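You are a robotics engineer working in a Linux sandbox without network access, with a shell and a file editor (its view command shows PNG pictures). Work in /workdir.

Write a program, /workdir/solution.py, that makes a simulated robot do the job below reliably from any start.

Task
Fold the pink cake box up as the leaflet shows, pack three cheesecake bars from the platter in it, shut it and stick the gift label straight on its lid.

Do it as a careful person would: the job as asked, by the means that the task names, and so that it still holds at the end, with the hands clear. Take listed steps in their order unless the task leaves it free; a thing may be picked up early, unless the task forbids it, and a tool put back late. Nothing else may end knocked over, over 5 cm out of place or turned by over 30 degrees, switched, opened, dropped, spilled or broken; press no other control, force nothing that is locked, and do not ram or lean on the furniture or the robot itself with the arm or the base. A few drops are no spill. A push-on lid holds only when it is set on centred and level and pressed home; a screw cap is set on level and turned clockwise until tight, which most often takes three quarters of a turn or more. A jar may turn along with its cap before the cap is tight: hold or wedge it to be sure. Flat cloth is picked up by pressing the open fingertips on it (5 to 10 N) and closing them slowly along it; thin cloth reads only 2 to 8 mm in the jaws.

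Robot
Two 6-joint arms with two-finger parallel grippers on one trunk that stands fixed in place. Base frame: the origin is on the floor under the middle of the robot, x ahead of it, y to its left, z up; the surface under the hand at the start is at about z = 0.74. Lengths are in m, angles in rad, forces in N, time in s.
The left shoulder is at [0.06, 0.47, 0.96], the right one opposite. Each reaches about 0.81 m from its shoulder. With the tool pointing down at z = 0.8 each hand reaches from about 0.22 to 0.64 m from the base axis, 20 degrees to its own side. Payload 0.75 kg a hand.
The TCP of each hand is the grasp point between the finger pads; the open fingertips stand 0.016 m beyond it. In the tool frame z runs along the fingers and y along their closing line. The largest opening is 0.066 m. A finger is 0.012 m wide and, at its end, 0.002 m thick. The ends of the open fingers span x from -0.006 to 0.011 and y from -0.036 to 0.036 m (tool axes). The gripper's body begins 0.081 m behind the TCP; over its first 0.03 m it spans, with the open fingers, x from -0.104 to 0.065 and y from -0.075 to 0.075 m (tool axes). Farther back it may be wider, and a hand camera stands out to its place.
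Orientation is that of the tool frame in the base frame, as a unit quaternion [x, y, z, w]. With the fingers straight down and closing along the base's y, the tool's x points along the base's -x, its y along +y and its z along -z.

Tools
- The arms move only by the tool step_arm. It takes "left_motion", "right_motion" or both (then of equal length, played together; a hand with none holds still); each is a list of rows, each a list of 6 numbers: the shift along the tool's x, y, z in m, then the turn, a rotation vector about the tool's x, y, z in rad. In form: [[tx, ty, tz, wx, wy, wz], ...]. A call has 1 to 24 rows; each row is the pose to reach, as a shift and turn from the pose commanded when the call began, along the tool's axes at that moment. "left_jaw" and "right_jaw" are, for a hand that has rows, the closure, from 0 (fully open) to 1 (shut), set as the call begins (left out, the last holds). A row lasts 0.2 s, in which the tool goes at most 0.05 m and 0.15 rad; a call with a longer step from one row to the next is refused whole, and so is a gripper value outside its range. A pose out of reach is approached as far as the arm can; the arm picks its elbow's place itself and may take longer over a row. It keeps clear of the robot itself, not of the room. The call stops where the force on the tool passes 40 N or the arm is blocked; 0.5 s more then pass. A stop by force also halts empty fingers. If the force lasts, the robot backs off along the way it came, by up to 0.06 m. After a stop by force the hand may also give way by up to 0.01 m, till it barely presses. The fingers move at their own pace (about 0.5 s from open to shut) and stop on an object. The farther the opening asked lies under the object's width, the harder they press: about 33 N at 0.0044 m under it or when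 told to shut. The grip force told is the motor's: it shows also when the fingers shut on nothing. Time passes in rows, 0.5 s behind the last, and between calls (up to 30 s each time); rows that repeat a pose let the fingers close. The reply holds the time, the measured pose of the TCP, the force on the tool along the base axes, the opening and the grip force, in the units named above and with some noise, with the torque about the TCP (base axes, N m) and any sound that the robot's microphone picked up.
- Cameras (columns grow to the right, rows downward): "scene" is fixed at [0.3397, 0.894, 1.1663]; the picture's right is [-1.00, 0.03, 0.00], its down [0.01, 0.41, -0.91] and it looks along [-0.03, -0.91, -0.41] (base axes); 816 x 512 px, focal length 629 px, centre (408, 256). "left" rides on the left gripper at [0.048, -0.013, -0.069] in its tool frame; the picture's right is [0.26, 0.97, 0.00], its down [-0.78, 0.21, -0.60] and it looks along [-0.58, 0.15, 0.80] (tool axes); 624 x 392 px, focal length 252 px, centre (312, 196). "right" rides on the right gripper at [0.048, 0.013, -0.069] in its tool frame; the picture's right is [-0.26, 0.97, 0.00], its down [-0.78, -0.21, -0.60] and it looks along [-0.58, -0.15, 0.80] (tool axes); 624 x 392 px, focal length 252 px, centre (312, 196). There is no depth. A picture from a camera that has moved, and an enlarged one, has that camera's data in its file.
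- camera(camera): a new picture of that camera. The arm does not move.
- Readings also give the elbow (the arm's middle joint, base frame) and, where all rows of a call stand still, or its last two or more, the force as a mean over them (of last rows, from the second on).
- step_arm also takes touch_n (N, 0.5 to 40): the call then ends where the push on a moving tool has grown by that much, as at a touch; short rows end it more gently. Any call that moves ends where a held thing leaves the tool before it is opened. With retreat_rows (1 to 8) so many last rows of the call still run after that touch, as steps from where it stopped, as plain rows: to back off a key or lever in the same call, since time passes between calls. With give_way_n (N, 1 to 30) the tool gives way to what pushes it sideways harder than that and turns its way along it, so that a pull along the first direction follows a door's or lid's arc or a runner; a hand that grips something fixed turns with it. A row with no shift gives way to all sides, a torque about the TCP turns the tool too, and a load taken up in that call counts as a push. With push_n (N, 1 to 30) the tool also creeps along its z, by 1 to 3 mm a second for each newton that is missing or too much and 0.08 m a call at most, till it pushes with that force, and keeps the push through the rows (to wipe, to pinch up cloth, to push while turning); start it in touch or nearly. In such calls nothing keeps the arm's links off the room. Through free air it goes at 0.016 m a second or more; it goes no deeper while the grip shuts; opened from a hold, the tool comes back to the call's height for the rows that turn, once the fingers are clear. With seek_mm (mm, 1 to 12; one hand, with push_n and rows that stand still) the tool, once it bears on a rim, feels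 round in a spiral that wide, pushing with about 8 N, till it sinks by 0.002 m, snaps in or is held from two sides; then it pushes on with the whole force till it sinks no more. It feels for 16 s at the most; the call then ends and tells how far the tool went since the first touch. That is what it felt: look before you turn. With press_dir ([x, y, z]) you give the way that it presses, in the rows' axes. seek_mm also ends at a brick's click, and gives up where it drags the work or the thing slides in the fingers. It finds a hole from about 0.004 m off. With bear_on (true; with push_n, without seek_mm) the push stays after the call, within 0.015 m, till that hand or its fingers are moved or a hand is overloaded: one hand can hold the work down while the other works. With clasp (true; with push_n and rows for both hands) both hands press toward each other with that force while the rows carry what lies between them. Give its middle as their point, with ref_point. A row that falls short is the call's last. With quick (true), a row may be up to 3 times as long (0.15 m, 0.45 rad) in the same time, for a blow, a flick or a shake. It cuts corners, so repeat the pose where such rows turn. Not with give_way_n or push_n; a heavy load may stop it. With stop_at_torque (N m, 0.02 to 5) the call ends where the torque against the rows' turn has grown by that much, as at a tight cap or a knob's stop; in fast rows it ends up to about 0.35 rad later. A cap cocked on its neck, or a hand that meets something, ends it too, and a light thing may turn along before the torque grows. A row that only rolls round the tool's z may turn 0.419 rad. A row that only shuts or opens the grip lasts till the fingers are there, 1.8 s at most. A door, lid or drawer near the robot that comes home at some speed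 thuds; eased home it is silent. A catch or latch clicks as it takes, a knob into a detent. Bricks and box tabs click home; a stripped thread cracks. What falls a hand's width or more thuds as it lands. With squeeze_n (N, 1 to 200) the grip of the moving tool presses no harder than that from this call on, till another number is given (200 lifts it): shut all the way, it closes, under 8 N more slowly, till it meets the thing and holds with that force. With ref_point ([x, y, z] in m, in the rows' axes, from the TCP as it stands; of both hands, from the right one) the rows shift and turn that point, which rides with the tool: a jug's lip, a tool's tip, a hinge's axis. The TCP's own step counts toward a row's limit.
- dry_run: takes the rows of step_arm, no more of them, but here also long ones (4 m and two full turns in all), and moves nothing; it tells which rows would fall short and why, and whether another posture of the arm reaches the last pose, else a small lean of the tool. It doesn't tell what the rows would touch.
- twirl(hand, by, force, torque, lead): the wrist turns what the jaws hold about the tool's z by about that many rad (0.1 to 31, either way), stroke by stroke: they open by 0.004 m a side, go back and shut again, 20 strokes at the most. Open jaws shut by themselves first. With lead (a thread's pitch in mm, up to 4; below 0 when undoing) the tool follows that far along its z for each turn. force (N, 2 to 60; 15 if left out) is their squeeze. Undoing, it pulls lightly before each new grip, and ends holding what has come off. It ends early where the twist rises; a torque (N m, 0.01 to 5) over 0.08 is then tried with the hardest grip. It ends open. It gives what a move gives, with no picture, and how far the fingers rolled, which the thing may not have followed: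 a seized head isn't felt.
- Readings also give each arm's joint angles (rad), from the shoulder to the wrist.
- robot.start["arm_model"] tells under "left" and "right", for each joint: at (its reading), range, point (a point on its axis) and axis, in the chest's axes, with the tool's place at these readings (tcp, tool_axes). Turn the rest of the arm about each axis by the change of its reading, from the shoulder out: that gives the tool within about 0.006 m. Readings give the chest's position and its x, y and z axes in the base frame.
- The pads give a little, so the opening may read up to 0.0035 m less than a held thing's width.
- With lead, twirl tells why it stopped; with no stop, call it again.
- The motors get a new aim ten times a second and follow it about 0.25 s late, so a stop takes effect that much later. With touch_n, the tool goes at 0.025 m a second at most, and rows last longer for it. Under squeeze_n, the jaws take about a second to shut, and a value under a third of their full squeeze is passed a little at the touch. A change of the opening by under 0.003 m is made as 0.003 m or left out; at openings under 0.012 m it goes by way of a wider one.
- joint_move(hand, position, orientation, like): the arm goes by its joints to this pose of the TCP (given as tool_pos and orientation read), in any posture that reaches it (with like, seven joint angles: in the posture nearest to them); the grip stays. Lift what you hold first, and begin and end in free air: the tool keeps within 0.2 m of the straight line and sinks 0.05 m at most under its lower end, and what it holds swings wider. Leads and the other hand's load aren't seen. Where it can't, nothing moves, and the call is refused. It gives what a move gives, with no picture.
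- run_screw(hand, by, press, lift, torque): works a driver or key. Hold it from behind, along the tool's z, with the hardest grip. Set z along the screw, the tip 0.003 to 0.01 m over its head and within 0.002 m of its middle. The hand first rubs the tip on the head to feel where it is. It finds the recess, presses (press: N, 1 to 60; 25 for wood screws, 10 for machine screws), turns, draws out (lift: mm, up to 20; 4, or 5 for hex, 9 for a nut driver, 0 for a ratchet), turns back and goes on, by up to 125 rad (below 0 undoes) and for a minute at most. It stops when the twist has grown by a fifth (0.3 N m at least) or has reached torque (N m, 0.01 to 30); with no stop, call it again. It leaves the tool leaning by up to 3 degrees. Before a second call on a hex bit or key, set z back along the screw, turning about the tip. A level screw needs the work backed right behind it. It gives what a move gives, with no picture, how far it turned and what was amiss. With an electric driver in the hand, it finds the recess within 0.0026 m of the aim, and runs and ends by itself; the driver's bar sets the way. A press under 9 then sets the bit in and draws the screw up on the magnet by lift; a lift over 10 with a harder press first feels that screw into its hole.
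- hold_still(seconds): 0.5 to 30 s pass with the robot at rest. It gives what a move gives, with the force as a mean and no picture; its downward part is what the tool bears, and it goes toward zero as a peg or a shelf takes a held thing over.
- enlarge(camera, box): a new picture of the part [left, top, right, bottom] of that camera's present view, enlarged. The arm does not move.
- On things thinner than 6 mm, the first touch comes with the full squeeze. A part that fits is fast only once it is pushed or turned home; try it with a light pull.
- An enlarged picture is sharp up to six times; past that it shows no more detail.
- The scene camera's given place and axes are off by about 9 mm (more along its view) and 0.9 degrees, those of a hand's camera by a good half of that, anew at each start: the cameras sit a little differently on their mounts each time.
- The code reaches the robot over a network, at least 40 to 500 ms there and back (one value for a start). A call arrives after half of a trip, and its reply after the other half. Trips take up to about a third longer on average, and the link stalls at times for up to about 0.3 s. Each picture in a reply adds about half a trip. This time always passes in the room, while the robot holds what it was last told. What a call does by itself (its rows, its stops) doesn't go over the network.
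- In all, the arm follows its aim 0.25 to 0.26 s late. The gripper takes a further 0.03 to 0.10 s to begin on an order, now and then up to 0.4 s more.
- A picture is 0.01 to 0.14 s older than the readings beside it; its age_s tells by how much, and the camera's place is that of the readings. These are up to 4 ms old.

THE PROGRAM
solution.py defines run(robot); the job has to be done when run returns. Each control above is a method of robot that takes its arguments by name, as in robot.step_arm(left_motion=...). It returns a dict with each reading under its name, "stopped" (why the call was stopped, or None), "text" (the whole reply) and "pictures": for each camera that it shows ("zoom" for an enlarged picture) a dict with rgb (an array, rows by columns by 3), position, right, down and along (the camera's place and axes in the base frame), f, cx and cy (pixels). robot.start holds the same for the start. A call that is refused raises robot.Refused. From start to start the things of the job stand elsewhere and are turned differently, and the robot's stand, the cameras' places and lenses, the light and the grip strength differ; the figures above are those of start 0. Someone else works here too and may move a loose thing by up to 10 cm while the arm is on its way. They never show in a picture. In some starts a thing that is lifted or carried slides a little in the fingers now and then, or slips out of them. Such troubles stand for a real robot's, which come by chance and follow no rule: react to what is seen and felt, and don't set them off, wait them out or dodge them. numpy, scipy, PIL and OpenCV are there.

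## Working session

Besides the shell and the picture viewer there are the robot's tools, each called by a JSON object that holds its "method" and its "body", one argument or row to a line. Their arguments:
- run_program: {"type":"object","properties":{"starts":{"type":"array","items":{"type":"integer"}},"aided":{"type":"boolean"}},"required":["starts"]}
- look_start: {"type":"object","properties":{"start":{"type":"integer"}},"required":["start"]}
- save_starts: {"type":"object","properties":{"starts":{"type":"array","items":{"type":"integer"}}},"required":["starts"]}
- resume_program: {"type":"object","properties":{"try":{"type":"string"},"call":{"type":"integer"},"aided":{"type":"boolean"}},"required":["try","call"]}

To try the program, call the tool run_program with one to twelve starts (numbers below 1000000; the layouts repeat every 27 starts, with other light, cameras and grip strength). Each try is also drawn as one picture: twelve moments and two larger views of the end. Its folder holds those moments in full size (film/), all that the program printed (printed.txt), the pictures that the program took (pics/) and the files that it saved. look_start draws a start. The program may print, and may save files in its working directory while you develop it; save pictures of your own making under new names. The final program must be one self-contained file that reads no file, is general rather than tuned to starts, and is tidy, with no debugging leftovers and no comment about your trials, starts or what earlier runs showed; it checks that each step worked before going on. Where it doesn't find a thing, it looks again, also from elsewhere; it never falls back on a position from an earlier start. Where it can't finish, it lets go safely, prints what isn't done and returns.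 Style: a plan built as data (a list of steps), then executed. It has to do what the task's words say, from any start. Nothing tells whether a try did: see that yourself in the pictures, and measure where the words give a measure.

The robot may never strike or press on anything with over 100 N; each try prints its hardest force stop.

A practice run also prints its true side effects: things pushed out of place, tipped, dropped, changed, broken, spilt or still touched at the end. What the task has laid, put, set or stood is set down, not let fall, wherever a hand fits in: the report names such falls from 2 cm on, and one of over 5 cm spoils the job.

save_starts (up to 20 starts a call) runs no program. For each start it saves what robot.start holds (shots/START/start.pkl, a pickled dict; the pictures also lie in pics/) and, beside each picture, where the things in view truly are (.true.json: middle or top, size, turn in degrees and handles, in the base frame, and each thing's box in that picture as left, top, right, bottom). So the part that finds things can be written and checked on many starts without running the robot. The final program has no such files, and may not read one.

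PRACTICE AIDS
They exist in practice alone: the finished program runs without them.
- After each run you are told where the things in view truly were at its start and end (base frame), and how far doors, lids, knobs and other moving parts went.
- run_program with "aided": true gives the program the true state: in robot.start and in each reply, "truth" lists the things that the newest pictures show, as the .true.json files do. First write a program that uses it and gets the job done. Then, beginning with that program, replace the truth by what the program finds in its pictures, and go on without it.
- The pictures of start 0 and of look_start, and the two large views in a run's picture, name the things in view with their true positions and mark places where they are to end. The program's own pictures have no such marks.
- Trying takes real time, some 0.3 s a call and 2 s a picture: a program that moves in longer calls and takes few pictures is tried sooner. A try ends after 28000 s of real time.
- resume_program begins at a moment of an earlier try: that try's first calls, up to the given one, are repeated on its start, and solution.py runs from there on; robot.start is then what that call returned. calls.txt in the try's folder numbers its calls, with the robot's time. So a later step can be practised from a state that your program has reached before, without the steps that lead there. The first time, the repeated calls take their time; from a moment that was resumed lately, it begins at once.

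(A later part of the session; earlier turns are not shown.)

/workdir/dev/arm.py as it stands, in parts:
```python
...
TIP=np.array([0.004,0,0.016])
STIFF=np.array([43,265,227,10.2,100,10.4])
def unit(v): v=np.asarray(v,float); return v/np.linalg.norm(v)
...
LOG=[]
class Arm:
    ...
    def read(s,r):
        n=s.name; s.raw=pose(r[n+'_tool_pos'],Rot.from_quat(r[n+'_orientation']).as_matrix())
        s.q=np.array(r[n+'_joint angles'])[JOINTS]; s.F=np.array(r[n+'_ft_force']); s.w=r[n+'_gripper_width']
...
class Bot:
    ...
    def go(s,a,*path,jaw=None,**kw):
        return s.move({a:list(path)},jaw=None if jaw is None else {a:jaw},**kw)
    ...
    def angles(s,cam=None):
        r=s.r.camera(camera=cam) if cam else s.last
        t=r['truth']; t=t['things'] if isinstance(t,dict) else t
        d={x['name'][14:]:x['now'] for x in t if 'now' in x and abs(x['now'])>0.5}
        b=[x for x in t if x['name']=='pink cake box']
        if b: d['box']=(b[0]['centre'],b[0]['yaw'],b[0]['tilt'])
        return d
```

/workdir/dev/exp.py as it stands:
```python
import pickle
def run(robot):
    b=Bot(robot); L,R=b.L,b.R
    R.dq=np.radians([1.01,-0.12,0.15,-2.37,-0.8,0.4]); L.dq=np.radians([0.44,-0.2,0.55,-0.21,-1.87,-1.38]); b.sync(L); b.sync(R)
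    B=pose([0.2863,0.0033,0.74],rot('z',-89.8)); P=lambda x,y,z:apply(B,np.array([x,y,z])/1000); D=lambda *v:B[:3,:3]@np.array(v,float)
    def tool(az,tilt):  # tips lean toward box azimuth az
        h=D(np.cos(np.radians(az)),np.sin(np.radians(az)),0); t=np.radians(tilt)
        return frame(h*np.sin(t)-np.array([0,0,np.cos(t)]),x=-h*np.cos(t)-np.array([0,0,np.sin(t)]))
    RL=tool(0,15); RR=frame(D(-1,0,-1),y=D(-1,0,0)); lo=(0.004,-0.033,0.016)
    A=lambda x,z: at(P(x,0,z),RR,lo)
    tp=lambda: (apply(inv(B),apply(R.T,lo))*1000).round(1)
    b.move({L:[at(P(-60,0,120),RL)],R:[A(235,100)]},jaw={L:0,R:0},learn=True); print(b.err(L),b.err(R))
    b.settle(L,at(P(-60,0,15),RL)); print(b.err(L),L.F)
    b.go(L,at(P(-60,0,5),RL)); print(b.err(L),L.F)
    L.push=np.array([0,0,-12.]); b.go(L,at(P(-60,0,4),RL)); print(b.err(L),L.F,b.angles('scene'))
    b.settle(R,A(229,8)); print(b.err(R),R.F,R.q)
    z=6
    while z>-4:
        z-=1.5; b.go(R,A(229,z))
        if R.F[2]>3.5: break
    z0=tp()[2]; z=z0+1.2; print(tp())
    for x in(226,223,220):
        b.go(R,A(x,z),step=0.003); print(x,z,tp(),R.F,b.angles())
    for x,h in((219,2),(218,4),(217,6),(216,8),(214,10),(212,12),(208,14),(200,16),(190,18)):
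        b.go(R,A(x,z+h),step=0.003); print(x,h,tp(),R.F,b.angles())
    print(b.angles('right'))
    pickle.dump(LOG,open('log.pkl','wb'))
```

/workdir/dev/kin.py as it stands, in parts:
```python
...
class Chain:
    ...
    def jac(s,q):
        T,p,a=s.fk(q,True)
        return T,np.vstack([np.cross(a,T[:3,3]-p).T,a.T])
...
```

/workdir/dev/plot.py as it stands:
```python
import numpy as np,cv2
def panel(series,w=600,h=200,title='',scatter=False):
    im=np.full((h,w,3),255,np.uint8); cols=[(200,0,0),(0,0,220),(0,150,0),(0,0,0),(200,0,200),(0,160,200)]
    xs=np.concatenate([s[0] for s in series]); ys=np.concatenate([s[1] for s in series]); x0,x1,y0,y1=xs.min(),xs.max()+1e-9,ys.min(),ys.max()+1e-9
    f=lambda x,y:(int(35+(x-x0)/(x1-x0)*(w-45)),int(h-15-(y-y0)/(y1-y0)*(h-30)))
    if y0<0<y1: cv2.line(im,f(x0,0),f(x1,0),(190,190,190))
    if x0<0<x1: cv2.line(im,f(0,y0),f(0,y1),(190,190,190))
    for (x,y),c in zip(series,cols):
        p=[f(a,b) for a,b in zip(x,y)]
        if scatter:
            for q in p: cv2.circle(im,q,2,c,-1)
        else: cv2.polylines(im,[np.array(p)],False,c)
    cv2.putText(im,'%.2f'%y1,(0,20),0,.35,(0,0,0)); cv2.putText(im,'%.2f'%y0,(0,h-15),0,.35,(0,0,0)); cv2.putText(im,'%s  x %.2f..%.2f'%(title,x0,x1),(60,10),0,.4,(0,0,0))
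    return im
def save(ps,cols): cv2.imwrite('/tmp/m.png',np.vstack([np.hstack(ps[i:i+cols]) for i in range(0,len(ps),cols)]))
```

{"method": "run_program", "body": {
  "starts": [5],
  "aided": true
}}

```text
start 5: the program ran to its end; ended at 28 s after 27 calls; force stops 0; side effects: cakebox is still touched; picture: runs/011_start5/film.png
truly, at the start (base frame, m): pink cake box middle [0.286, 0.003, 0.741], turned -90.0 degrees; cheesecake bar middle [0.465, 0.371, 0.758], turned 20.0 degrees; pink cake box inside top [0.29, 0.003, 0.743], turned -90.0 degrees; cheesecake bar middle [0.493, 0.299, 0.758], turned 25.0 degrees; cheesecake bar middle [0.436, 0.444, 0.758], turned 24.0 degrees; gift label middle [0.562, -0.331, 0.815], turned -124.0 degrees; platter middle [0.465, 0.371, 0.743], turned 22.0 degrees; pink cake box right outer wall middle [0.287, -0.122, 0.741], turned to -0.0 degrees (shut 90.0, open 0.0); pink cake box right wall top middle [0.287, -0.157, 0.741], turned to 0.0 degrees (shut 90.0, open 0.0); pink cake box right front ear middle [0.2, -0.112, 0.741], turned to -0.0 degrees (shut 90.0, open 0.0); pink cake box front wall middle [0.199, 0.003, 0.741], turned to -0.0 degrees (shut 90.0, open 0.0); pink cake box right back ear middle [0.373, -0.111, 0.741], turned to 0.0 degrees (shut 90.0, open 0.0); pink cake box back wall middle [0.374, 0.004, 0.741], turned to -0.0 degrees (shut 90.0, open 0.0); pink cake box right inner wall middle [0.287, -0.191, 0.741], turned to 0.0 degrees (shut 90.0, open 0.0); pink cake box right lid wing middle [0.462, -0.101, 0.741], turned to 0.0 degrees (shut 90.0, open 0.0); pink cake box left outer wall middle [0.286, 0.128, 0.741], turned to -0.0 degrees (shut 90.0, open 0.0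)
truly, at the end (base frame, m): pink cake box middle [0.286, 0.003, 0.741], turned -90.0 degrees; cheesecake bar middle [0.465, 0.371, 0.758], turned 20.0 degrees; pink cake box inside top [0.29, 0.003, 0.743], turned -90.0 degrees; cheesecake bar middle [0.493, 0.299, 0.758], turned 25.0 degrees; cheesecake bar middle [0.436, 0.444, 0.758], turned 24.0 degrees; gift label middle [0.562, -0.331, 0.815], turned -124.0 degrees; pink cake box right wall top middle [0.287, -0.157, 0.742], turned to -0.0 degrees (shut 90.0, open 0.0); pink cake box right inner wall middle [0.287, -0.191, 0.742], turned to -0.0 degrees (shut 90.0, open 0.0); pink cake box left outer wall middle [0.286, 0.128, 0.741], turned to 0.0 degrees (shut 90.0, open 0.0); pink cake box right outer wall middle [0.287, -0.122, 0.742], turned to -0.0 degrees (shut 90.0, open 0.0); pink cake box left wall top middle [0.286, 0.163, 0.742], turned to -0.0 degrees (shut 90.0, open 0.0); pink cake box left front ear middle [0.199, 0.118, 0.742], turned to 0.0 degrees (shut 90.0, open 0.0); pink cake box left back ear middle [0.372, 0.119, 0.741], turned to 0.0 degrees (shut 90.0, open 0.0); pink cake box front wall middle [0.199, 0.003, 0.742], turned to 0.0 degrees (shut 90.0, open 0.0); pink cake box back wall middle [0.374, 0.004, 0.742], turned to -0.0 degrees (shut 90.0, open 0.0); pink cake box right back ear middle [0.373, -0.111, 0.742], turned to -0.0 degrees (shut 90.0, open 0.0)
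truly, parts that move: pink cake box right outer wall turns from 90 (shut) to 0 (open) degrees: -0 at the start, -0 to -0 on the way, -0 at the end; pink cake box right wall top turns from 90 (shut) to 0 (open) degrees: 0 at the start, 0 to 0 on the way, -0 at the end; pink cake box right front ear turns from 90 (shut) to 0 (open) degrees: -0 at the start, -0 to -0 on the way, -0 at the end; pink cake box front wall turns from 90 (shut) to 0 (open) degrees: -0 at the start, -0 to -0 on the way, 0 at the end; pink cake box right back ear turns from 90 (shut) to 0 (open) degrees: 0 at the start, 0 to 0 on the way, -0 at the end; pink cake box back wall turns from 90 (shut) to 0 (open) degrees: -0 at the start, -0 to -0 on the way, -0 at the end; pink cake box right inner wall turns from 90 (shut) to 0 (open) degrees: 0 at the start, 0 to 0 on the way, -0 at the end; pink cake box right lid wing turns from 90 (shut) to 0 (open) degrees: 0 at the start, 0 to 0 on the way, 0 at the end
[-1.6  0.6 -2.3] [-0.3 -1.  -2. ]
[-0.3  0.5 -2.4] [-0.3 -1.   1.8]
[0.3 0.3 2. ] [-0.7 -0.1  0.4]
[0.5 0.4 2.2] [-1.  -0.3 16.9] {'box': ([0.286, 0.003, 0.741], -90.0, 0)}
[ 0.5 -0.6  0.5] [-1.7 -0.5  1.8] [ 0.442  0.408  2.445  1.766  0.71  -1.169]
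[229.2   0.5   2.2]
226 3.4000000000000004 [225.4   0.6   4.8] [-0.5 -1.4 -1.9] {'box': ([0.286, 0.003, 0.741], -90.0, 0)}
223 3.4000000000000004 [222.8   1.5   5.4] [-0.2 -0.8 -0.8] {'box': ([0.286, 0.003, 0.741], -90.0, 0)}
220 3.4000000000000004 [218.7   2.7   5.1] [-0.9  0.5  1.6] {'box': ([0.286, 0.003, 0.741], -90.0, 0)}
219 2 [218.7   2.4   5.7] [ 0.1  0.  -1.6] {'box': ([0.286, 0.003, 0.741], -90.0, 0)}
218 4 [217.3   1.7   7.8] [ 0.4  0.7 -2.1] {'box': ([0.286, 0.003, 0.741], -90.0, 0)}
217 6 [216.4   1.3   9.4] [-0.1 -0.1 -2. ] {'box': ([0.286, 0.003, 0.741], -90.0, 0)}
216 8 [215.2   1.5  11.7] [ 0.5 -1.  -1.9] {'box': ([0.286, 0.003, 0.741], -90.0, 0)}
214 10 [213.4   1.1  14.1] [ 0.  -0.2 -1.8] {'box': ([0.286, 0.003, 0.741], -90.0, 0)}
212 12 [211.9   1.   15.5] [-0.6 -0.1 -1.8] {'box': ([0.286, 0.003, 0.741], -90.0, 0)}
208 14 [208.2   0.6  18.3] [-0.6 -0.5 -1.9] {'box': ([0.286, 0.003, 0.741], -90.0, 0)}
200 16 [199.4   0.4  20.2] [-0.3 -0.3 -1.9] {'box': ([0.286, 0.003, 0.741], -90.0, 0)}
190 18 [189.4   1.1  22.8] [-0.4 -0.5 -0.2] {'box': ([0.286, 0.003, 0.741], -90.0, 0)}
{'box': ([0.286, 0.003, 0.741], -90.0, 0)}
```

```bash
cd /workdir; python3 - <<'EOF'
s=open('/workdir/dev/exp.py').read()
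i=s.index("    z0=tp()[2]")
s=s[:i]+'''    z0=tp()[2]; print(tp())
    b.go(R,A(244,z0+4)); z=z0+2
    for x in(240,236,232,229,226,223,220):
        b.go(R,A(x,z),step=0.004); print(x,round(z,1),tp(),R.F,b.angles())
        z+=0.8*(z0+0.3-tp()[2])+(0.3 if R.F[2]>4 else 0)
    for x,h in((219,2),(218,4),(217,6),(216,8),(214,10),(212,12),(208,14),(200,16),(190,18)):
        b.go(R,A(x,z+h),step=0.003); print(x,h,tp(),R.F,b.angles())
    print(b.angles('right'))
    pickle.dump(LOG,open('log.pkl','wb'))
'''
open('/workdir/dev/exp.py','w').write(s)
EOF
cat dev/kin.py dev/arm.py dev/exp.py > solution.py
```

```text
(no output)
```

{"method": "run_program", "body": {
  "starts": [5],
  "aided": true
}}

```text
start 5: the program ran to its end; ended at 34 s after 33 calls; force stops 0; side effects: cakebox is still touched; cakebox right inner is still touched; picture: runs/012_start5/film.png
truly, at the start (base frame, m): pink cake box middle [0.286, 0.003, 0.741], turned -90.0 degrees; cheesecake bar middle [0.465, 0.371, 0.758], turned 20.0 degrees; pink cake box inside top [0.29, 0.003, 0.743], turned -90.0 degrees; cheesecake bar middle [0.493, 0.299, 0.758], turned 25.0 degrees; cheesecake bar middle [0.436, 0.444, 0.758], turned 24.0 degrees; gift label middle [0.562, -0.331, 0.815], turned -124.0 degrees; platter middle [0.465, 0.371, 0.743], turned 22.0 degrees; pink cake box right outer wall middle [0.287, -0.122, 0.741], turned to -0.0 degrees (shut 90.0, open 0.0); pink cake box right wall top middle [0.287, -0.157, 0.741], turned to 0.0 degrees (shut 90.0, open 0.0); pink cake box right front ear middle [0.2, -0.112, 0.741], turned to -0.0 degrees (shut 90.0, open 0.0); pink cake box front wall middle [0.199, 0.003, 0.741], turned to -0.0 degrees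 (shut 90.0, open 0.0); pink cake box right back ear middle [0.373, -0.111, 0.741], turned to 0.0 degrees (shut 90.0, open 0.0); pink cake box back wall middle [0.374, 0.004, 0.741], turned to -0.0 degrees (shut 90.0, open 0.0); pink cake box right inner wall middle [0.287, -0.191, 0.741], turned to 0.0 degrees (shut 90.0, open 0.0); pink cake box right lid wing middle [0.462, -0.101, 0.741], turned to 0.0 degrees (shut 90.0, open 0.0); pink cake box left outer wall middle [0.286, 0.128, 0.741], turned to -0.0 degrees (shut 90.0, open 0.0)
truly, at the end (base frame, m): pink cake box middle [0.29, 0.011, 0.741], turned -87.0 degrees; cheesecake bar middle [0.465, 0.371, 0.758], turned 20.0 degrees; cheesecake bar middle [0.493, 0.299, 0.758], turned 25.0 degrees; cheesecake bar middle [0.436, 0.444, 0.758], turned 24.0 degrees; gift label middle [0.562, -0.331, 0.815], turned -124.0 degrees; pink cake box right inner wall middle [0.3, -0.182, 0.749], turned to 7.4 degrees (shut 90.0, open 0.0); pink cake box left outer wall middle [0.284, 0.136, 0.741], turned to 0.0 degrees (shut 90.0, open 0.0); pink cake box right wall top middle [0.298, -0.148, 0.742], turned to 5.4 degrees (shut 90.0, open 0.0); pink cake box right outer wall middle [0.296, -0.114, 0.741], turned to -0.0 degrees (shut 90.0, open 0.0); pink cake box left back ear middle [0.371, 0.13, 0.741], turned to 0.0 degrees (shut 90.0, open 0.0); pink cake box left front ear middle [0.198, 0.122, 0.741], turned to 0.0 degrees (shut 90.0, open 0.0); pink cake box back wall middle [0.378, 0.015, 0.742], turned to -0.0 degrees (shut 90.0, open 0.0); pink cake box front wall middle [0.203, 0.007, 0.741], turned to 0.0 degrees (shut 90.0, open 0.0); pink cake box right back ear middle [0.382, -0.099, 0.742], turned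 to -0.0 degrees (shut 90.0, open 0.0); pink cake box left inner wall middle [0.281, 0.205, 0.742], turned to -0.0 degrees (shut 90.0, open 0.0); pink cake box right front ear middle [0.209, -0.108, 0.742], turned to 0.0 degrees (shut 90.0, open 0.0)
truly, parts that move: pink cake box right outer wall turns from 90 (shut) to 0 (open) degrees: -0 at the start, -0 to 0.9 on the way, -0 at the end; pink cake box right wall top turns from 90 (shut) to 0 (open) degrees: 0 at the start, 0 to 5.4 on the way, 5.4 at the end; pink cake box right front ear turns from 90 (shut) to 0 (open) degrees: -0 at the start, -0 to -0 on the way, 0 at the end; pink cake box front wall turns from 90 (shut) to 0 (open) degrees: -0 at the start, -0 to -0 on the way, 0 at the end; pink cake box right back ear turns from 90 (shut) to 0 (open) degrees: 0 at the start, 0 to 0 on the way, -0 at the end; pink cake box back wall turns from 90 (shut) to 0 (open) degrees: -0 at the start, -0 to -0 on the way, -0 at the end; pink cake box right inner wall turns from 90 (shut) to 0 (open) degrees: 0 at the start, 0 to 7.4 on the way, 7.4 at the end; pink cake box right lid wing turns from 90 (shut) to 0 (open) degrees: 0 at the start, 0 to 0 on the way, 0 at the end
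[-1.6  0.8 -2.3] [-0.1 -0.8 -1.4]
[ 0.2 -0.1 -1.5] [ 0.3 -0.4 -0.3]
[ 2.4 -0.   1.9] [ 1.  -1.  -0.8]
[ 2.8 -0.   2.3] [-0.6 -1.7 15.5] {'box': ([0.286, 0.003, 0.741], -90.0, 0)}
[ 0.1 -0.5 -0.6] [-1.5 -0.7  1.1] [ 0.443  0.41   2.443  1.765  0.707 -1.169]
[229.1  -2.3   1.9]
240 3.9 [240.3  -1.5   2.5] [-1.3 -1.2  0.6] {'box': ([0.286, 0.003, 0.741], -90.0, 0)}
236 3.7 [236.5  -1.5   2.2] [-0.6 -1.6  0.1] {'box': ([0.286, 0.003, 0.741], -90.0, 0)}
232 3.7 [232.4  -2.    2.7] [-0.6 -1.9  0.1] {'box': ([0.286, 0.003, 0.741], -90.0, 0)}
229 3.3 [229.8  -2.2   2.3] [-1.  -0.7  0.5] {'box': ([0.286, 0.003, 0.741], -90.0, 0)}
226 3.2 [229.2  -1.7   1.9] [-4.  -7.1  8.2] {'box': ([0.286, 0.003, 0.741], -90.0, 0)}
223 3.7 [229.1  -1.6   1.7] [ -5.  -10.4  13.1] {'box': ([0.286, 0.003, 0.741], -90.0, 0)}
220 4.4 [228.7  -1.5   1.9] [ -5.6 -12.1  11.1] {'box': ([0.286, 0.003, 0.741], -90.0, 0)}
219 2 [224.4  -1.4   3.8] [-1.4 -5.2 -2.7] {'right outer wall': 0.7, 'box': ([0.286, 0.003, 0.741], -90.0, 0)}
218 4 [224.6  -0.7   5.9] [ 0.2 -7.2 -1.7] {'right inner wall': 0.6, 'right wall top': 0.7, 'right outer wall': 0.9, 'box': ([0.287, 0.004, 0.741], -90.0, 0)}
217 6 [224.3   0.3   7.1] [-1.  -6.8 -2. ] {'right inner wall': 1.2, 'right wall top': 1.3, 'right outer wall': 0.9, 'box': ([0.287, 0.004, 0.741], -89.0, 0)}
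216 8 [224.    1.    9.6] [-0.9 -6.8 -2.9] {'right inner wall': 2.4, 'right wall top': 2.5, 'right outer wall': 0.9, 'box': ([0.287, 0.004, 0.741], -89.0, 0)}
214 10 [223.3   2.3  11. ] [ 0.5 -9.4 -1.8] {'right inner wall': 3.1, 'right wall top': 3.0, 'right outer wall': 0.9, 'box': ([0.287, 0.004, 0.741], -89.0, 0)}
212 12 [222.5   2.3  12.5] [ -0.1 -10.2  -1.2] {'right inner wall': 4.7, 'right wall top': 4.6, 'box': ([0.287, 0.005, 0.741], -89.0, 0)}
208 14 [221.8   3.7  14.5] [ -0.1 -11.7  -0.3] {'right inner wall': 5.7, 'right wall top': 5.3, 'box': ([0.288, 0.005, 0.741], -89.0, 0)}
200 16 [219.3   7.1  14.7] [ -0.5 -16.3   0.6] {'right inner wall': 6.2, 'right wall top': 5.2, 'box': ([0.289, 0.008, 0.741], -88.0, 0)}
190 18 [215.5  12.2  16.2] [  0.7 -21.1   2.8] {'right inner wall': 7.3, 'right wall top': 5.3, 'box': ([0.29, 0.011, 0.741], -87.0, 0)}
{'right inner wall': 7.4, 'right wall top': 5.3, 'box': ([0.29, 0.011, 0.741], -87.0, 0)}
```

```bash
cd /workdir; python3 - <<'EOF'
s=open('/workdir/dev/exp.py').read()
i=s.index("    z0=tp()[2]")
s=s[:i]+'''    z0=tp()[2]; print(tp())
    b.go(R,A(244,z0+4)); z=z0+2.5
    for x in(239,234,229,224,220):
        b.go(R,A(x,z),step=0.005); print(x,round(z,1),tp(),R.F)
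        z+=0.7*(z0+0.9-tp()[2])+(0.3 if R.F[2]>4 else 0)
    def arc(a,r): t=np.radians(a); return A(160+r*np.cos(t),z+r*np.sin(t))
    for a in(5,10,20,30,40,50):
        b.go(R,arc(a,59),step=0.005); print(a,tp(),R.F,b.angles())
    b.go(R,arc(48,75),arc(20,80)); print('rel',b.angles('right'))
    b.last=robot.hold_still(seconds=5); print(b.angles())
    b.go(R,A(230,z+3),A(195,z+3),step=0.01);  print('under',tp(),R.F,b.angles())
    for a in(40,70,90,110,130,150):
        b.go(R,*[arc(t,40) for t in np.linspace(max(a-50,10),a,6)],step=0.01); print(a,tp(),R.F,b.angles())
        b.go(R,*[arc(t,40) for t in np.linspace(a,max(a-60,5),6)],step=0.02); print('  back',tp(),R.F,b.angles())
    b.last=robot.hold_still(seconds=10); print(b.angles('scene'))
    pickle.dump(LOG,open('log.pkl','wb'))
'''
open('/workdir/dev/exp.py','w').write(s)
EOF
cat dev/kin.py dev/arm.py dev/exp.py > solution.py
```

```text
(no output)
```

{"method": "run_program", "body": {
  "starts": [5],
  "aided": true
}}

```text
start 5: the program ran to its end; ended at 77 s after 47 calls; force stops 0; side effects: cakebox is still touched; picture: runs/013_start5/film.png
truly, at the start (base frame, m): pink cake box middle [0.286, 0.003, 0.741], turned -90.0 degrees; cheesecake bar middle [0.465, 0.371, 0.758], turned 20.0 degrees; pink cake box inside top [0.29, 0.003, 0.743], turned -90.0 degrees; cheesecake bar middle [0.493, 0.299, 0.758], turned 25.0 degrees; cheesecake bar middle [0.436, 0.444, 0.758], turned 24.0 degrees; gift label middle [0.562, -0.331, 0.815], turned -124.0 degrees; platter middle [0.465, 0.371, 0.743], turned 22.0 degrees; pink cake box right outer wall middle [0.287, -0.122, 0.741], turned to -0.0 degrees (shut 90.0, open 0.0); pink cake box right wall top middle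 [0.287, -0.157, 0.741], turned to 0.0 degrees (shut 90.0, open 0.0); pink cake box right front ear middle [0.2, -0.112, 0.741], turned to -0.0 degrees (shut 90.0, open 0.0); pink cake box front wall middle [0.199, 0.003, 0.741], turned to -0.0 degrees (shut 90.0, open 0.0); pink cake box right back ear middle [0.373, -0.111, 0.741], turned to 0.0 degrees (shut 90.0, open 0.0); pink cake box back wall middle [0.374, 0.004, 0.741], turned to -0.0 degrees (shut 90.0, open 0.0); pink cake box right inner wall middle [0.287, -0.191, 0.741], turned to 0.0 degrees (shut 90.0, open 0.0); pink cake box right lid wing middle [0.462, -0.101, 0.741], turned to 0.0 degrees (shut 90.0, open 0.0); pink cake box left outer wall middle [0.286, 0.128, 0.741], turned to -0.0 degrees (shut 90.0, open 0.0)
truly, at the end (base frame, m): pink cake box middle [0.286, 0.003, 0.741], turned -90.0 degrees; cheesecake bar middle [0.465, 0.371, 0.758], turned 20.0 degrees; pink cake box inside top [0.29, 0.003, 0.743], turned -90.0 degrees; cheesecake bar middle [0.493, 0.299, 0.758], turned 25.0 degrees; cheesecake bar middle [0.436, 0.444, 0.758], turned 24.0 degrees; gift label middle [0.562, -0.331, 0.815], turned -124.0 degrees; pink cake box left outer wall middle [0.286, 0.128, 0.741], turned to 0.0 degrees (shut 90.0, open 0.0); pink cake box right wall top middle [0.287, -0.156, 0.742], turned to -0.0 degrees (shut 90.0, open 0.0); pink cake box right outer wall middle [0.287, -0.122, 0.742], turned to 0.0 degrees (shut 90.0, open 0.0); pink cake box right inner wall middle [0.287, -0.191, 0.742], turned to -0.0 degrees (shut 90.0, open 0.0); pink cake box left wall top middle [0.286, 0.163, 0.742], turned to -0.0 degrees (shut 90.0, open 0.0); pink cake box left back ear middle [0.373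, 0.119, 0.741], turned to 0.0 degrees (shut 90.0, open 0.0); pink cake box left front ear middle [0.199, 0.118, 0.742], turned to 0.0 degrees (shut 90.0, open 0.0); pink cake box back wall middle [0.375, 0.004, 0.742], turned to -0.0 degrees (shut 90.0, open 0.0); pink cake box front wall middle [0.199, 0.003, 0.742], turned to 0.0 degrees (shut 90.0, open 0.0); pink cake box right back ear middle [0.373, -0.111, 0.742], turned to -0.0 degrees (shut 90.0, open 0.0)
truly, parts that move: pink cake box right outer wall turns from 90 (shut) to 0 (open) degrees: -0 at the start, -0 to -0 on the way, 0 at the end; pink cake box right wall top turns from 90 (shut) to 0 (open) degrees: 0 at the start, 0 to 0 on the way, -0 at the end; pink cake box right front ear turns from 90 (shut) to 0 (open) degrees: -0 at the start, -0 to -0 on the way, -0 at the end; pink cake box front wall turns from 90 (shut) to 0 (open) degrees: -0 at the start, -0 to -0 on the way, 0 at the end; pink cake box right back ear turns from 90 (shut) to 0 (open) degrees: 0 at the start, 0 to 0 on the way, -0 at the end; pink cake box back wall turns from 90 (shut) to 0 (open) degrees: -0 at the start, -0 to -0 on the way, -0 at the end; pink cake box right inner wall turns from 90 (shut) to 0 (open) degrees: 0 at the start, 0 to 0 on the way, -0 at the end; pink cake box right lid wing turns from 90 (shut) to 0 (open) degrees: 0 at the start, 0 to 0 on the way, 0 at the end
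[-1.6  0.8 -2.3] [-0.1 -0.8 -1.4]
[ 0.2 -0.1 -1.5] [ 0.3 -0.4 -0.3]
[ 2.4 -0.   1.9] [ 1.  -1.  -0.8]
[ 2.7 -0.   2.3] [-0.6 -1.5 15.3] {'box': ([0.286, 0.003, 0.741], -90.0, 0)}
[0.1 1.5 0.4] [ 0.4 -0.4  2.2] [ 0.445  0.414  2.442  1.772  0.717 -1.18 ]
[ 2.281e+02 -1.000e-01  2.000e+00]
239 4.5 [241.9  -1.2   3.8] [-1.7  0.   1.6]
234 3.9 [236.5  -0.9   2.6] [-1.7 -0.7  0.7]
229 4.1 [231.5  -0.5   3. ] [-1.4 -1.2 -0.2]
224 4.0 [226.6  -1.    2.6] [-1.5 -0.6 -0.1]
220 4.2 [225.2  -0.3   2. ] [-2.3 -4.3  3. ]
5 [220.3   0.4  10.2] [-0.6 -0.3 -2.5] {'box': ([0.286, 0.003, 0.741], -90.0, 0)}
10 [2.20e+02 1.00e-01 1.56e+01] [ 1.6 -1.1 -1.6] {'box': ([0.286, 0.003, 0.741], -90.0, 0)}
20 [217.2  -0.8  24.2] [-0.4 -0.5 -2. ] {'box': ([0.286, 0.003, 0.741], -90.0, 0)}
30 [212.4   0.8  34.4] [-0.8 -1.4 -2.6] {'box': ([0.286, 0.003, 0.741], -90.0, 0)}
40 [206.8   0.6  42.9] [-0.5  0.1 -1.9] {'box': ([0.286, 0.003, 0.741], -90.0, 0)}
50 [199.6   0.3  50.5] [ 0.3 -0.4 -1.5] {'box': ([0.286, 0.003, 0.741], -90.0, 0)}
rel {'box': ([0.286, 0.003, 0.741], -90.0, 0)}
{'box': ([0.286, 0.003, 0.741], -90.0, 0)}
under [197.2  -0.4   6.1] [-0.8 -0.7  1.3] {'box': ([0.286, 0.003, 0.741], -90.0, 0)}
40 [192.5   0.4  30.9] [ 0.8 -0.8 -2.3] {'box': ([0.286, 0.003, 0.741], -90.0, 0)}
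  back [202.1  -1.6   6.2] [1.3 0.9 1.8] {'box': ([0.286, 0.003, 0.741], -90.0, 0)}
70 [174.9  -0.4  43. ] [-0.1 -0.2 -0.6] {'box': ([0.286, 0.003, 0.741], -90.0, 0)}
  back [202.7  -1.3   9.9] [0.2 0.1 1.6] {'box': ([0.286, 0.003, 0.741], -90.0, 0)}
90 [162.5  -0.5  43.5] [-1.2 -1.8  0.8] {'box': ([0.286, 0.003, 0.741], -90.0, 0)}
  back [196.5  -1.6  23.5] [-0.1 -0.4  0.8] {'box': ([0.286, 0.003, 0.741], -90.0, 0)}
110 [149.4  -0.6  40.6] [-1.4 -1.4  0.2] {'box': ([0.286, 0.003, 0.741], -90.0, 0)}
  back [186.5  -2.   34.4] [0.1 0.8 1.6] {'box': ([0.286, 0.003, 0.741], -90.0, 0)}
130 [137.6  -0.   34.2] [-1.3 -1.6  0.7] {'box': ([0.286, 0.003, 0.741], -90.0, 0)}
  back [175.9  -0.5  42.7] [ 1.1  1.3 -1.3] {'box': ([0.286, 0.003, 0.741], -90.0, 0)}
150 [128.7   0.2  23.3] [-0.1 -1.7  1.8] {'box': ([0.286, 0.003, 0.741], -90.0, 0)}
  back [162.4   0.5  45.1] [ 0.9  1.2 -1.7] {'box': ([0.286, 0.003, 0.741], -90.0, 0)}
{'box': ([0.286, 0.003, 0.741], -90.0, 0)}
```

```bash
cd /workdir; cat > dev/fr5.py <<'EOF'
import sys; sys.path.insert(0,'dev')
from kin import *
from plot import *
import pickle
s,log=pickle.load(open('runs/007_start5/log.pkl','rb'))
ch=Chain(s['arm_model']['right'],np.array(s['chest position']))
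ser=[[] for j in range(6)]
for run,loc in(('008',(0.004,0,0.016)),('009',(0.004,0,0.016)),('010',(0.004,0,0.016)),('012',(0.004,-0.033,0.016))):
    try: LOG=pickle.load(open(f'runs/{run}_start5/log.pkl','rb'))
    except Exception as e: print(e); continue
    E=[];Tq=[]
    for n,qc,q,d,l,F in LOG:
        if n!='right' or np.linalg.norm(F)<0: continue
        T,J=ch.jac(q); Jt=J[:3]+np.cross(J[3:].T,T[:3,:3]@np.array(loc)).T
        E.append(np.degrees(q-qc)); Tq.append(Jt.T@F)
    E,Tq=np.array(E),np.array(Tq)
    for j in range(6): ser[j].append((Tq[:,j],E[:,j]))
save([panel(ser[j],400,260,'j%d deg vs Nm'%j,True) for j in range(6)],3)
EOF
python3 dev/fr5.py
```

```text
(no output)
```

View /tmp/m.png

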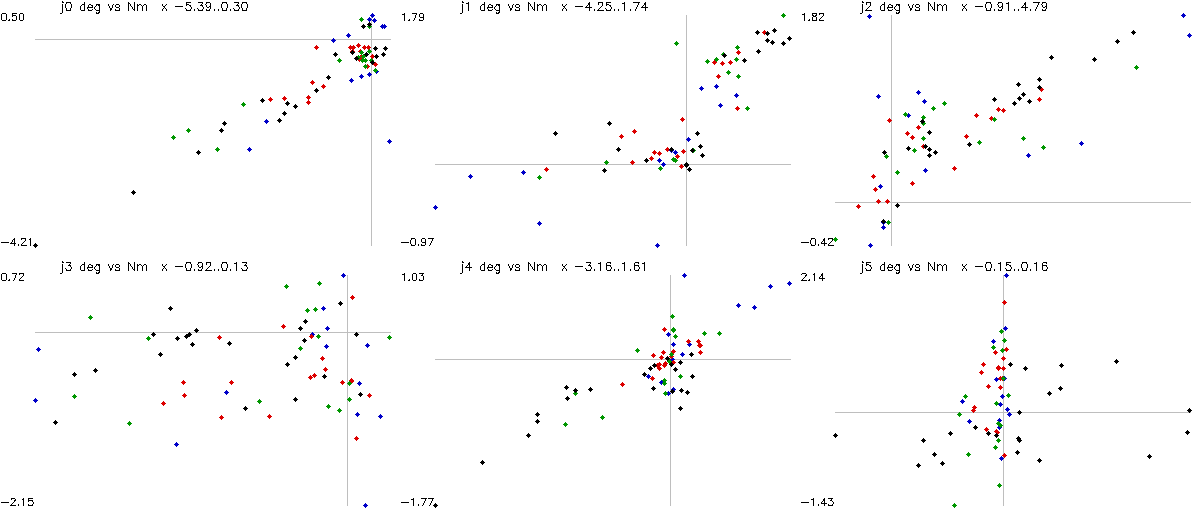

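```bash
cd /workdir; sed -i 's/np.array(\[43,265,227,10.2,100,10.4\])/np.array([80,250,220,70,103,12.])/' dev/arm.py; python3 - <<'EOF'
s=open('/workdir/dev/exp.py').read()
i=s.index("    z0=tp()[2]")
s=s[:i]+'''    z0=tp()[2]; print(tp())
    R.push=D(-8,0,0); b.go(R,A(224,z),step=0.005); print(tp(),R.F)
    for dz in(1,2,3,4):
        b.go(R,A(224,z+dz)); print(dz,tp(),R.F,b.angles())
        if R.F[2]<2: break
    z+=dz
    def arc(a,r): t=np.radians(a); return A(160+r*np.cos(t),z+r*np.sin(t))
    for a in(2,5,10,20,30,40,50):
        t=np.radians(a); R.push=-7*D(np.cos(t),0,np.sin(t))
        b.go(R,arc(a,64),step=0.004); print(a,tp(),R.F,b.angles())
    R.push=np.zeros(3); b.go(R,arc(50,66)); b.go(R,arc(48,75),arc(20,80)); print('rel',b.angles('right'))
    b.last=robot.hold_still(seconds=5); print(b.angles())
    if b.angles().get('right inner wall',0)<1: return
    b.go(R,A(230,z+2),A(195,z+2),step=0.01);  print('under',tp(),R.F,b.angles())
    for a in(40,70,90,110,130,150):
        b.go(R,*[arc(t,40) for t in np.linspace(max(a-50,10),a,6)],step=0.01); print(a,tp(),R.F,b.angles())
        b.go(R,*[arc(t,40) for t in np.linspace(a,max(a-60,5),6)],step=0.02); print('  back',tp(),R.F,b.angles())
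    b.last=robot.hold_still(seconds=10); print(b.angles('scene'))
    pickle.dump(LOG,open('log.pkl','wb'))
'''
s=s.replace("def run(robot):","np.set_printoptions(suppress=True)\ndef run(robot):")
open('/workdir/dev/exp.py','w').write(s)
EOF
cat dev/kin.py dev/arm.py dev/exp.py > solution.py
```

```text
(no output)
```

{"method": "run_program", "body": {
  "starts": [5],
  "aided": true
}}

```text
start 5: the program ran to its end; ended at 36 s after 30 calls; force stops 0; side effects: cakebox is still touched; picture: runs/014_start5/film.png
truly, at the start (base frame, m): pink cake box middle [0.286, 0.003, 0.741], turned -90.0 degrees; cheesecake bar middle [0.465, 0.371, 0.758], turned 20.0 degrees; pink cake box inside top [0.29, 0.003, 0.743], turned -90.0 degrees; cheesecake bar middle [0.493, 0.299, 0.758], turned 25.0 degrees; cheesecake bar middle [0.436, 0.444, 0.758], turned 24.0 degrees; gift label middle [0.562, -0.331, 0.815], turned -124.0 degrees; platter middle [0.465, 0.371, 0.743], turned 22.0 degrees; pink cake box right outer wall middle [0.287, -0.122, 0.741], turned to -0.0 degrees (shut 90.0, open 0.0); pink cake box right wall top middle [0.287, -0.157, 0.741], turned to 0.0 degrees (shut 90.0, open 0.0); pink cake box right front ear middle [0.2, -0.112, 0.741], turned to -0.0 degrees (shut 90.0, open 0.0); pink cake box front wall middle [0.199, 0.003, 0.741], turned to -0.0 degrees (shut 90.0, open 0.0); pink cake box right back ear middle [0.373, -0.111, 0.741], turned to 0.0 degrees (shut 90.0, open 0.0); pink cake box back wall middle [0.374, 0.004, 0.741], turned to -0.0 degrees (shut 90.0, open 0.0); pink cake box right inner wall middle [0.287, -0.191, 0.741], turned to 0.0 degrees (shut 90.0, open 0.0); pink cake box right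 lid wing middle [0.462, -0.101, 0.741], turned to 0.0 degrees (shut 90.0, open 0.0); pink cake box left outer wall middle [0.286, 0.128, 0.741], turned to -0.0 degrees (shut 90.0, open 0.0)
truly, at the end (base frame, m): pink cake box middle [0.287, 0.003, 0.741], turned -90.0 degrees; cheesecake bar middle [0.465, 0.371, 0.758], turned 20.0 degrees; pink cake box inside top [0.291, 0.003, 0.743], turned -90.0 degrees; cheesecake bar middle [0.493, 0.299, 0.758], turned 25.0 degrees; cheesecake bar middle [0.436, 0.444, 0.758], turned 24.0 degrees; gift label middle [0.562, -0.331, 0.815], turned -124.0 degrees; pink cake box left outer wall middle [0.286, 0.128, 0.742], turned to 0.1 degrees (shut 90.0, open 0.0); pink cake box right inner wall middle [0.288, -0.191, 0.743], turned to 0.9 degrees (shut 90.0, open 0.0); pink cake box right wall top middle [0.288, -0.157, 0.742], turned to 0.8 degrees (shut 90.0, open 0.0); pink cake box left wall top middle [0.286, 0.163, 0.742], turned to -0.0 degrees (shut 90.0, open 0.0); pink cake box left front ear middle [0.199, 0.118, 0.742], turned to 0.0 degrees (shut 90.0, open 0.0); pink cake box left back ear middle [0.373, 0.119, 0.742], turned to 0.0 degrees (shut 90.0, open 0.0); pink cake box front wall middle [0.199, 0.003, 0.742], turned to 0.0 degrees (shut 90.0, open 0.0); pink cake box back wall middle [0.375, 0.004, 0.742], turned to 0.0 degrees (shut 90.0, open 0.0); pink cake box right outer wall middle [0.288, -0.122, 0.742], turned to 0.1 degrees (shut 90.0, open 0.0); pink cake box left inner wall middle [0.286, 0.197, 0.742], turned to -0.0 degrees (shut 90.0, open 0.0)
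truly, parts that move: pink cake box right outer wall turns from 90 (shut) to 0 (open) degrees: -0 at the start, -0 to 0.4 on the way, 0.1 at the end; pink cake box right wall top turns from 90 (shut) to 0 (open) degrees: 0 at the start, 0 to 0.8 on the way, 0.8 at the end; pink cake box right front ear turns from 90 (shut) to 0 (open) degrees: -0 at the start, -0 to -0 on the way, 0 at the end; pink cake box front wall turns from 90 (shut) to 0 (open) degrees: -0 at the start, -0 to -0 on the way, 0 at the end; pink cake box right back ear turns from 90 (shut) to 0 (open) degrees: 0 at the start, 0 to 0 on the way, -0 at the end; pink cake box back wall turns from 90 (shut) to 0 (open) degrees: -0 at the start, -0 to -0 on the way, 0 at the end; pink cake box right inner wall turns from 90 (shut) to 0 (open) degrees: 0 at the start, 0 to 0.9 on the way, 0.9 at the end; pink cake box right lid wing turns from 90 (shut) to 0 (open) degrees: 0 at the start, 0 to 0 on the way, 0 at the end
[-1.9  1.  -2. ] [-0.4 -1.1 -1.5]
[-3.   2.7 -3.9] [-0.5  1.  -0.9]
[-1.1  1.6  2.3] [0.2 1.8 1.3]
[-0.6  1.6  1.8] [-1.3  3.8 15.9] {'box': ([0.286, 0.003, 0.741], -90.0, 0)}
[-0.   0.  -0.6] [-1.9 -0.8  1.4] [ 0.445  0.412  2.443  1.766  0.709 -1.176]
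[228.3  -0.1   1.8]
[227.8   0.7   2. ] [ -6.4 -18.2  21. ]
1 [224.6   0.9   2. ] [-0.5 -9.9  3.9] {'box': ([0.287, 0.003, 0.741], -90.0, 0)}
2 [224.6   0.9   2. ] [ 1.7 -7.  -1.5] {'box': ([0.287, 0.003, 0.741], -90.0, 0)}
2 [224.5   1.    3.1] [ 1.7 -7.5 -2.2] {'box': ([0.287, 0.004, 0.741], -90.0, 0)}
5 [222.4  -1.6   7.7] [ 0.1  0.8 -1.4] {'right inner wall': 0.9, 'right wall top': 0.8, 'box': ([0.287, 0.004, 0.741], -90.0, 0)}
10 [216.3  -4.5  14.5] [ 1.4  0.6 -2.4] {'right inner wall': 0.9, 'right wall top': 0.8, 'box': ([0.287, 0.004, 0.741], -90.0, 0)}
20 [215.8  -4.8  24. ] [ 0.9 -0.6 -2.1] {'right inner wall': 0.9, 'right wall top': 0.8, 'box': ([0.287, 0.004, 0.741], -90.0, 0)}
30 [211.1  -3.8  34.7] [-0.9 -0.4 -1.7] {'right inner wall': 0.9, 'right wall top': 0.8, 'box': ([0.287, 0.003, 0.741], -90.0, 0)}
40 [205.3  -4.4  42.3] [-0.6 -0.1 -1.8] {'right inner wall': 0.9, 'right wall top': 0.8, 'box': ([0.287, 0.003, 0.741], -90.0, 0)}
50 [199.3  -5.2  48.6] [-0.4 -1.  -1.3] {'right inner wall': 0.9, 'right wall top': 0.8, 'box': ([0.287, 0.003, 0.741], -90.0, 0)}
rel {'right inner wall': 0.9, 'right wall top': 0.8, 'box': ([0.287, 0.003, 0.741], -90.0, 0)}
{'right inner wall': 0.9, 'right wall top': 0.8, 'box': ([0.287, 0.003, 0.741], -90.0, 0)}
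```

```bash
cd /workdir; sed -i 's/RR=frame(D(-1,0,-1),y=D(-1,0,0))/RR=frame(D(-0.18,0,-1),y=D(-1,0,0))/' dev/exp.py; sed -i 's/b.go(R,A(230,z+2),A(195,z+2),step=0.01)/b.go(R,A(230,z+2),A(210,z+2),step=0.01)/' dev/exp.py; cat dev/kin.py dev/arm.py dev/exp.py > solution.py
```

```text
(no output)
```

{"method": "run_program", "body": {
  "starts": [5],
  "aided": true
}}

```text
start 5: the program ran to its end; ended at 74 s after 46 calls; force stops 0; side effects: cakebox is still touched; cakebox right inner is still touched; picture: runs/015_start5/film.png
truly, at the start (base frame, m): pink cake box middle [0.286, 0.003, 0.741], turned -90.0 degrees; cheesecake bar middle [0.465, 0.371, 0.758], turned 20.0 degrees; pink cake box inside top [0.29, 0.003, 0.743], turned -90.0 degrees; cheesecake bar middle [0.493, 0.299, 0.758], turned 25.0 degrees; cheesecake bar middle [0.436, 0.444, 0.758], turned 24.0 degrees; gift label middle [0.562, -0.331, 0.815], turned -124.0 degrees; platter middle [0.465, 0.371, 0.743], turned 22.0 degrees; pink cake box right outer wall middle [0.287, -0.122, 0.741], turned to -0.0 degrees (shut 90.0, open 0.0); pink cake box right wall top middle [0.287, -0.157, 0.741], turned to 0.0 degrees (shut 90.0, open 0.0); pink cake box right front ear middle [0.2, -0.112, 0.741], turned to -0.0 degrees (shut 90.0, open 0.0); pink cake box front wall middle [0.199, 0.003, 0.741], turned to -0.0 degrees (shut 90.0, open 0.0); pink cake box right back ear middle [0.373, -0.111, 0.741], turned to 0.0 degrees (shut 90.0, open 0.0); pink cake box back wall middle [0.374, 0.004, 0.741], turned to -0.0 degrees (shut 90.0, open 0.0); pink cake box right inner wall middle [0.287, -0.191, 0.741], turned to 0.0 degrees (shut 90.0, open 0.0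); pink cake box right lid wing middle [0.462, -0.101, 0.741], turned to 0.0 degrees (shut 90.0, open 0.0); pink cake box left outer wall middle [0.286, 0.128, 0.741], turned to -0.0 degrees (shut 90.0, open 0.0)
truly, at the end (base frame, m): pink cake box middle [0.288, 0.003, 0.741], turned -89.0 degrees; cheesecake bar middle [0.465, 0.371, 0.758], turned 20.0 degrees; pink cake box inside top [0.292, 0.003, 0.743], turned -89.0 degrees; cheesecake bar middle [0.493, 0.299, 0.758], turned 25.0 degrees; cheesecake bar middle [0.436, 0.444, 0.758], turned 24.0 degrees; gift label middle [0.562, -0.331, 0.815], turned -124.0 degrees; pink cake box right inner wall middle [0.29, -0.155, 0.774], turned to 89.7 degrees (shut 90.0, open 0.0); pink cake box right outer wall middle [0.29, -0.122, 0.742], turned to 0.4 degrees (shut 90.0, open 0.0); pink cake box left outer wall middle [0.287, 0.128, 0.742], turned to 0.0 degrees (shut 90.0, open 0.0); pink cake box right wall top middle [0.29, -0.157, 0.742], turned to 7.9 degrees (shut 90.0, open 0.0); pink cake box left wall top middle [0.287, 0.163, 0.742], turned to -0.0 degrees (shut 90.0, open 0.0); pink cake box left back ear middle [0.374, 0.119, 0.742], turned to 0.0 degrees (shut 90.0, open 0.0); pink cake box left front ear middle [0.2, 0.117, 0.742], turned to 0.0 degrees (shut 90.0, open 0.0); pink cake box right back ear middle [0.376, -0.111, 0.742], turned to -0.0 degrees (shut 90.0, open 0.0); pink cake box back wall middle [0.376, 0.004, 0.742], turned to 0.0 degrees (shut 90.0, open 0.0); pink cake box front wall middle [0.201, 0.002, 0.742], turned to 0.0 degrees (shut 90.0, open 0.0)
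truly, parts that move: pink cake box right outer wall turns from 90 (shut) to 0 (open) degrees: -0 at the start, -0 to 14.3 on the way, 0.4 at the end; pink cake box right wall top turns from 90 (shut) to 0 (open) degrees: 0 at the start, 0 to 18.8 on the way, 7.9 at the end; pink cake box right front ear turns from 90 (shut) to 0 (open) degrees: -0 at the start, -0 to -0 on the way, -0 at the end; pink cake box front wall turns from 90 (shut) to 0 (open) degrees: -0 at the start, -0 to -0 on the way, 0 at the end; pink cake box right back ear turns from 90 (shut) to 0 (open) degrees: 0 at the start, 0 to 0 on the way, -0 at the end; pink cake box back wall turns from 90 (shut) to 0 (open) degrees: -0 at the start, -0 to -0 on the way, 0 at the end; pink cake box right inner wall turns from 90 (shut) to 0 (open) degrees: 0 at the start, 0 to 141.8 on the way, 89.7 at the end; pink cake box right lid wing turns from 90 (shut) to 0 (open) degrees: 0 at the start, 0 to 0 on the way, 0 at the end
1.9] {'right inner wall': 24.0, 'right wall top': 15.2, 'box': ([0.287, 0.003, 0.741], -90.0, 0)}
50 [201.9   1.3  50.5] [-0.4 -6.8  2.8] {'right inner wall': 35.9, 'right wall top': 15.2, 'box': ([0.287, 0.003, 0.741], -90.0, 0)}
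rel {'right inner wall': 13.2, 'right wall top': 0.9, 'box': ([0.287, 0.003, 0.741], -90.0, 0)}
{'right inner wall': 13.2, 'right wall top': 0.9, 'box': ([0.287, 0.003, 0.741], -90.0, 0)}
under [221.3   2.5   1.9] [ -2.2 -10.2   2.2] {'right inner wall': 11.9, 'box': ([0.287, 0.003, 0.741], -90.0, 0)}
40 [193.    4.   28.4] [-0.1 -3.1  0.6] {'right inner wall': 34.4, 'right wall top': 13.8, 'right outer wall': 4.4, 'box': ([0.288, 0.004, 0.741], -89.0, 0)}
  back [201.1   3.1   5.8] [ 0.4 -1.8  2.8] {'right inner wall': 29.1, 'right wall top': 10.4, 'box': ([0.288, 0.004, 0.741], -89.0, 0)}
70 [174.8   3.3  40.5] [-1.7 -2.5  1.1] {'right inner wall': 38.5, 'right wall top': 16.1, 'right outer wall': 13.6, 'box': ([0.288, 0.004, 0.741], -89.0, 0)}
  back [199.1   2.4   9.3] [ 0.3 -0.7  1.3] {'right inner wall': 29.1, 'right wall top': 10.2, 'right outer wall': 2.8, 'box': ([0.288, 0.004, 0.741], -89.0, 0)}
90 [165.8   2.6  41.1] [-1.8 -6.2  1.4] {'right inner wall': 47.4, 'right wall top': 18.0, 'right outer wall': 14.3, 'box': ([0.288, 0.004, 0.741], -89.0, 0)}
  back [193.8   2.5  23.3] [-0.3  1.   1. ] {'right inner wall': 30.8, 'right wall top': 9.7, 'right outer wall': 8.7, 'box': ([0.288, 0.004, 0.741], -89.0, 0)}
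110 [150.5   3.1  39.4] [-2.1 -4.5  1.1] {'right inner wall': 89.7, 'right outer wall': 11.7, 'right wall top': 18.8, 'box': ([0.288, 0.004, 0.741], -89.0, 0)}
  back [183.5   1.2  33.6] [ 1.1  2.3 -2.1] {'right inner wall': 51.8, 'right wall top': 7.9, 'right outer wall': 4.4, 'box': ([0.288, 0.004, 0.741], -89.0, 0)}
130 [137.1   2.4  33.6] [-2.3 -4.1  1.7] {'right inner wall': 120.5, 'right outer wall': 7.2, 'right wall top': 15.6, 'box': ([0.288, 0.004, 0.741], -89.0, 0)}
  back [170.9   2.6  41.3] [ 1.5  2.4 -0.8] {'right inner wall': 69.7, 'right wall top': 7.5, 'right outer wall': 3.5, 'box': ([0.288, 0.004, 0.741], -89.0, 0)}
150 [126.7   3.3  22.8] [-0.6 -3.7  2.4] {'right inner wall': 141.8, 'right outer wall': 2.4, 'right wall top': 13.8, 'box': ([0.288, 0.004, 0.741], -89.0, 0)}
  back [158.7   2.2  42.8] [ 1.8  2.3 -1.7] {'right inner wall': 91.6, 'right wall top': 7.9, 'box': ([0.288, 0.003, 0.741], -89.0, 0)}
{'right inner wall': 89.7, 'right wall top': 7.9, 'box': ([0.288, 0.003, 0.741], -89.0, 0)}
```

```bash
cd /workdir; head -18 runs/015_start5/printed.txt | cut -c1-150
```

```text
[-1.8  0.3 -1.9] [-0.7 -0.5 -1.2]
[-1.6  2.  -2.1] [-2.1  1.6  2.2]
[0.7 0.6 1.3] [0.1 2.2 2.6]
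[0.9 0.4 1.9] [-2.7  5.3 19.1] {'box': ([0.286, 0.003, 0.741], -90.0, 0)}
[-2.7 -2.  -1.5] [-0.5 -1.5  1.2] [0.784 0.386 2.178 0.321 0.49  0.543]
[230.7  -0.9   1.1]
[224.7   0.8   1.4] [ -3.6 -11.7   5.3]
1 [224.6   0.9   1.5] [ -1.8 -10.6   0.9] {'box': ([0.287, 0.003, 0.741], -90.0, 0)}
2 [224.5   1.    1.9] [  0.  -11.1  -1.9] {'box': ([0.287, 0.003, 0.741], -90.0, 0)}
5 [224.5   0.8   5.2] [ -0.3 -11.3  -2.2] {'right outer wall': 1.6, 'box': ([0.287, 0.003, 0.741], -90.0, 0)}
10 [223.9   1.3  11.7] [-1.3 -9.3 -1. ] {'right inner wall': 4.4, 'right wall top': 4.4, 'box': ([0.287, 0.003, 0.741], -90.0, 0)}
20 [221.2   1.4  23.4] [-1.3 -7.9 -0.4] {'right inner wall': 10.0, 'right wall top': 9.9, 'box': ([0.287, 0.003, 0.741], -90.0, 0)}
30 [216.8   1.3  33.2] [-0.1 -6.9 -0.8] {'right inner wall': 14.7, 'right wall top': 14.7, 'box': ([0.287, 0.003, 0.741], -90.0, 0)}
40 [211.2   1.2  41.9] [-1.4 -6.3  1.9] {'right inner wall': 24.0, 'right wall top': 15.2, 'box': ([0.287, 0.003, 0.741], -90.0, 0)}
50 [201.9   1.3  50.5] [-0.4 -6.8  2.8] {'right inner wall': 35.9, 'right wall top': 15.2, 'box': ([0.287, 0.003, 0.741], -90.0, 0)}
rel {'right inner wall': 13.2, 'right wall top': 0.9, 'box': ([0.287, 0.003, 0.741], -90.0, 0)}
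{'right inner wall': 13.2, 'right wall top': 0.9, 'box': ([0.287, 0.003, 0.741], -90.0, 0)}
under [221.3   2.5   1.9] [ -2.2 -10.2   2.2] {'right inner wall': 11.9, 'box': ([0.287, 0.003, 0.741], -90.0, 0)}
```

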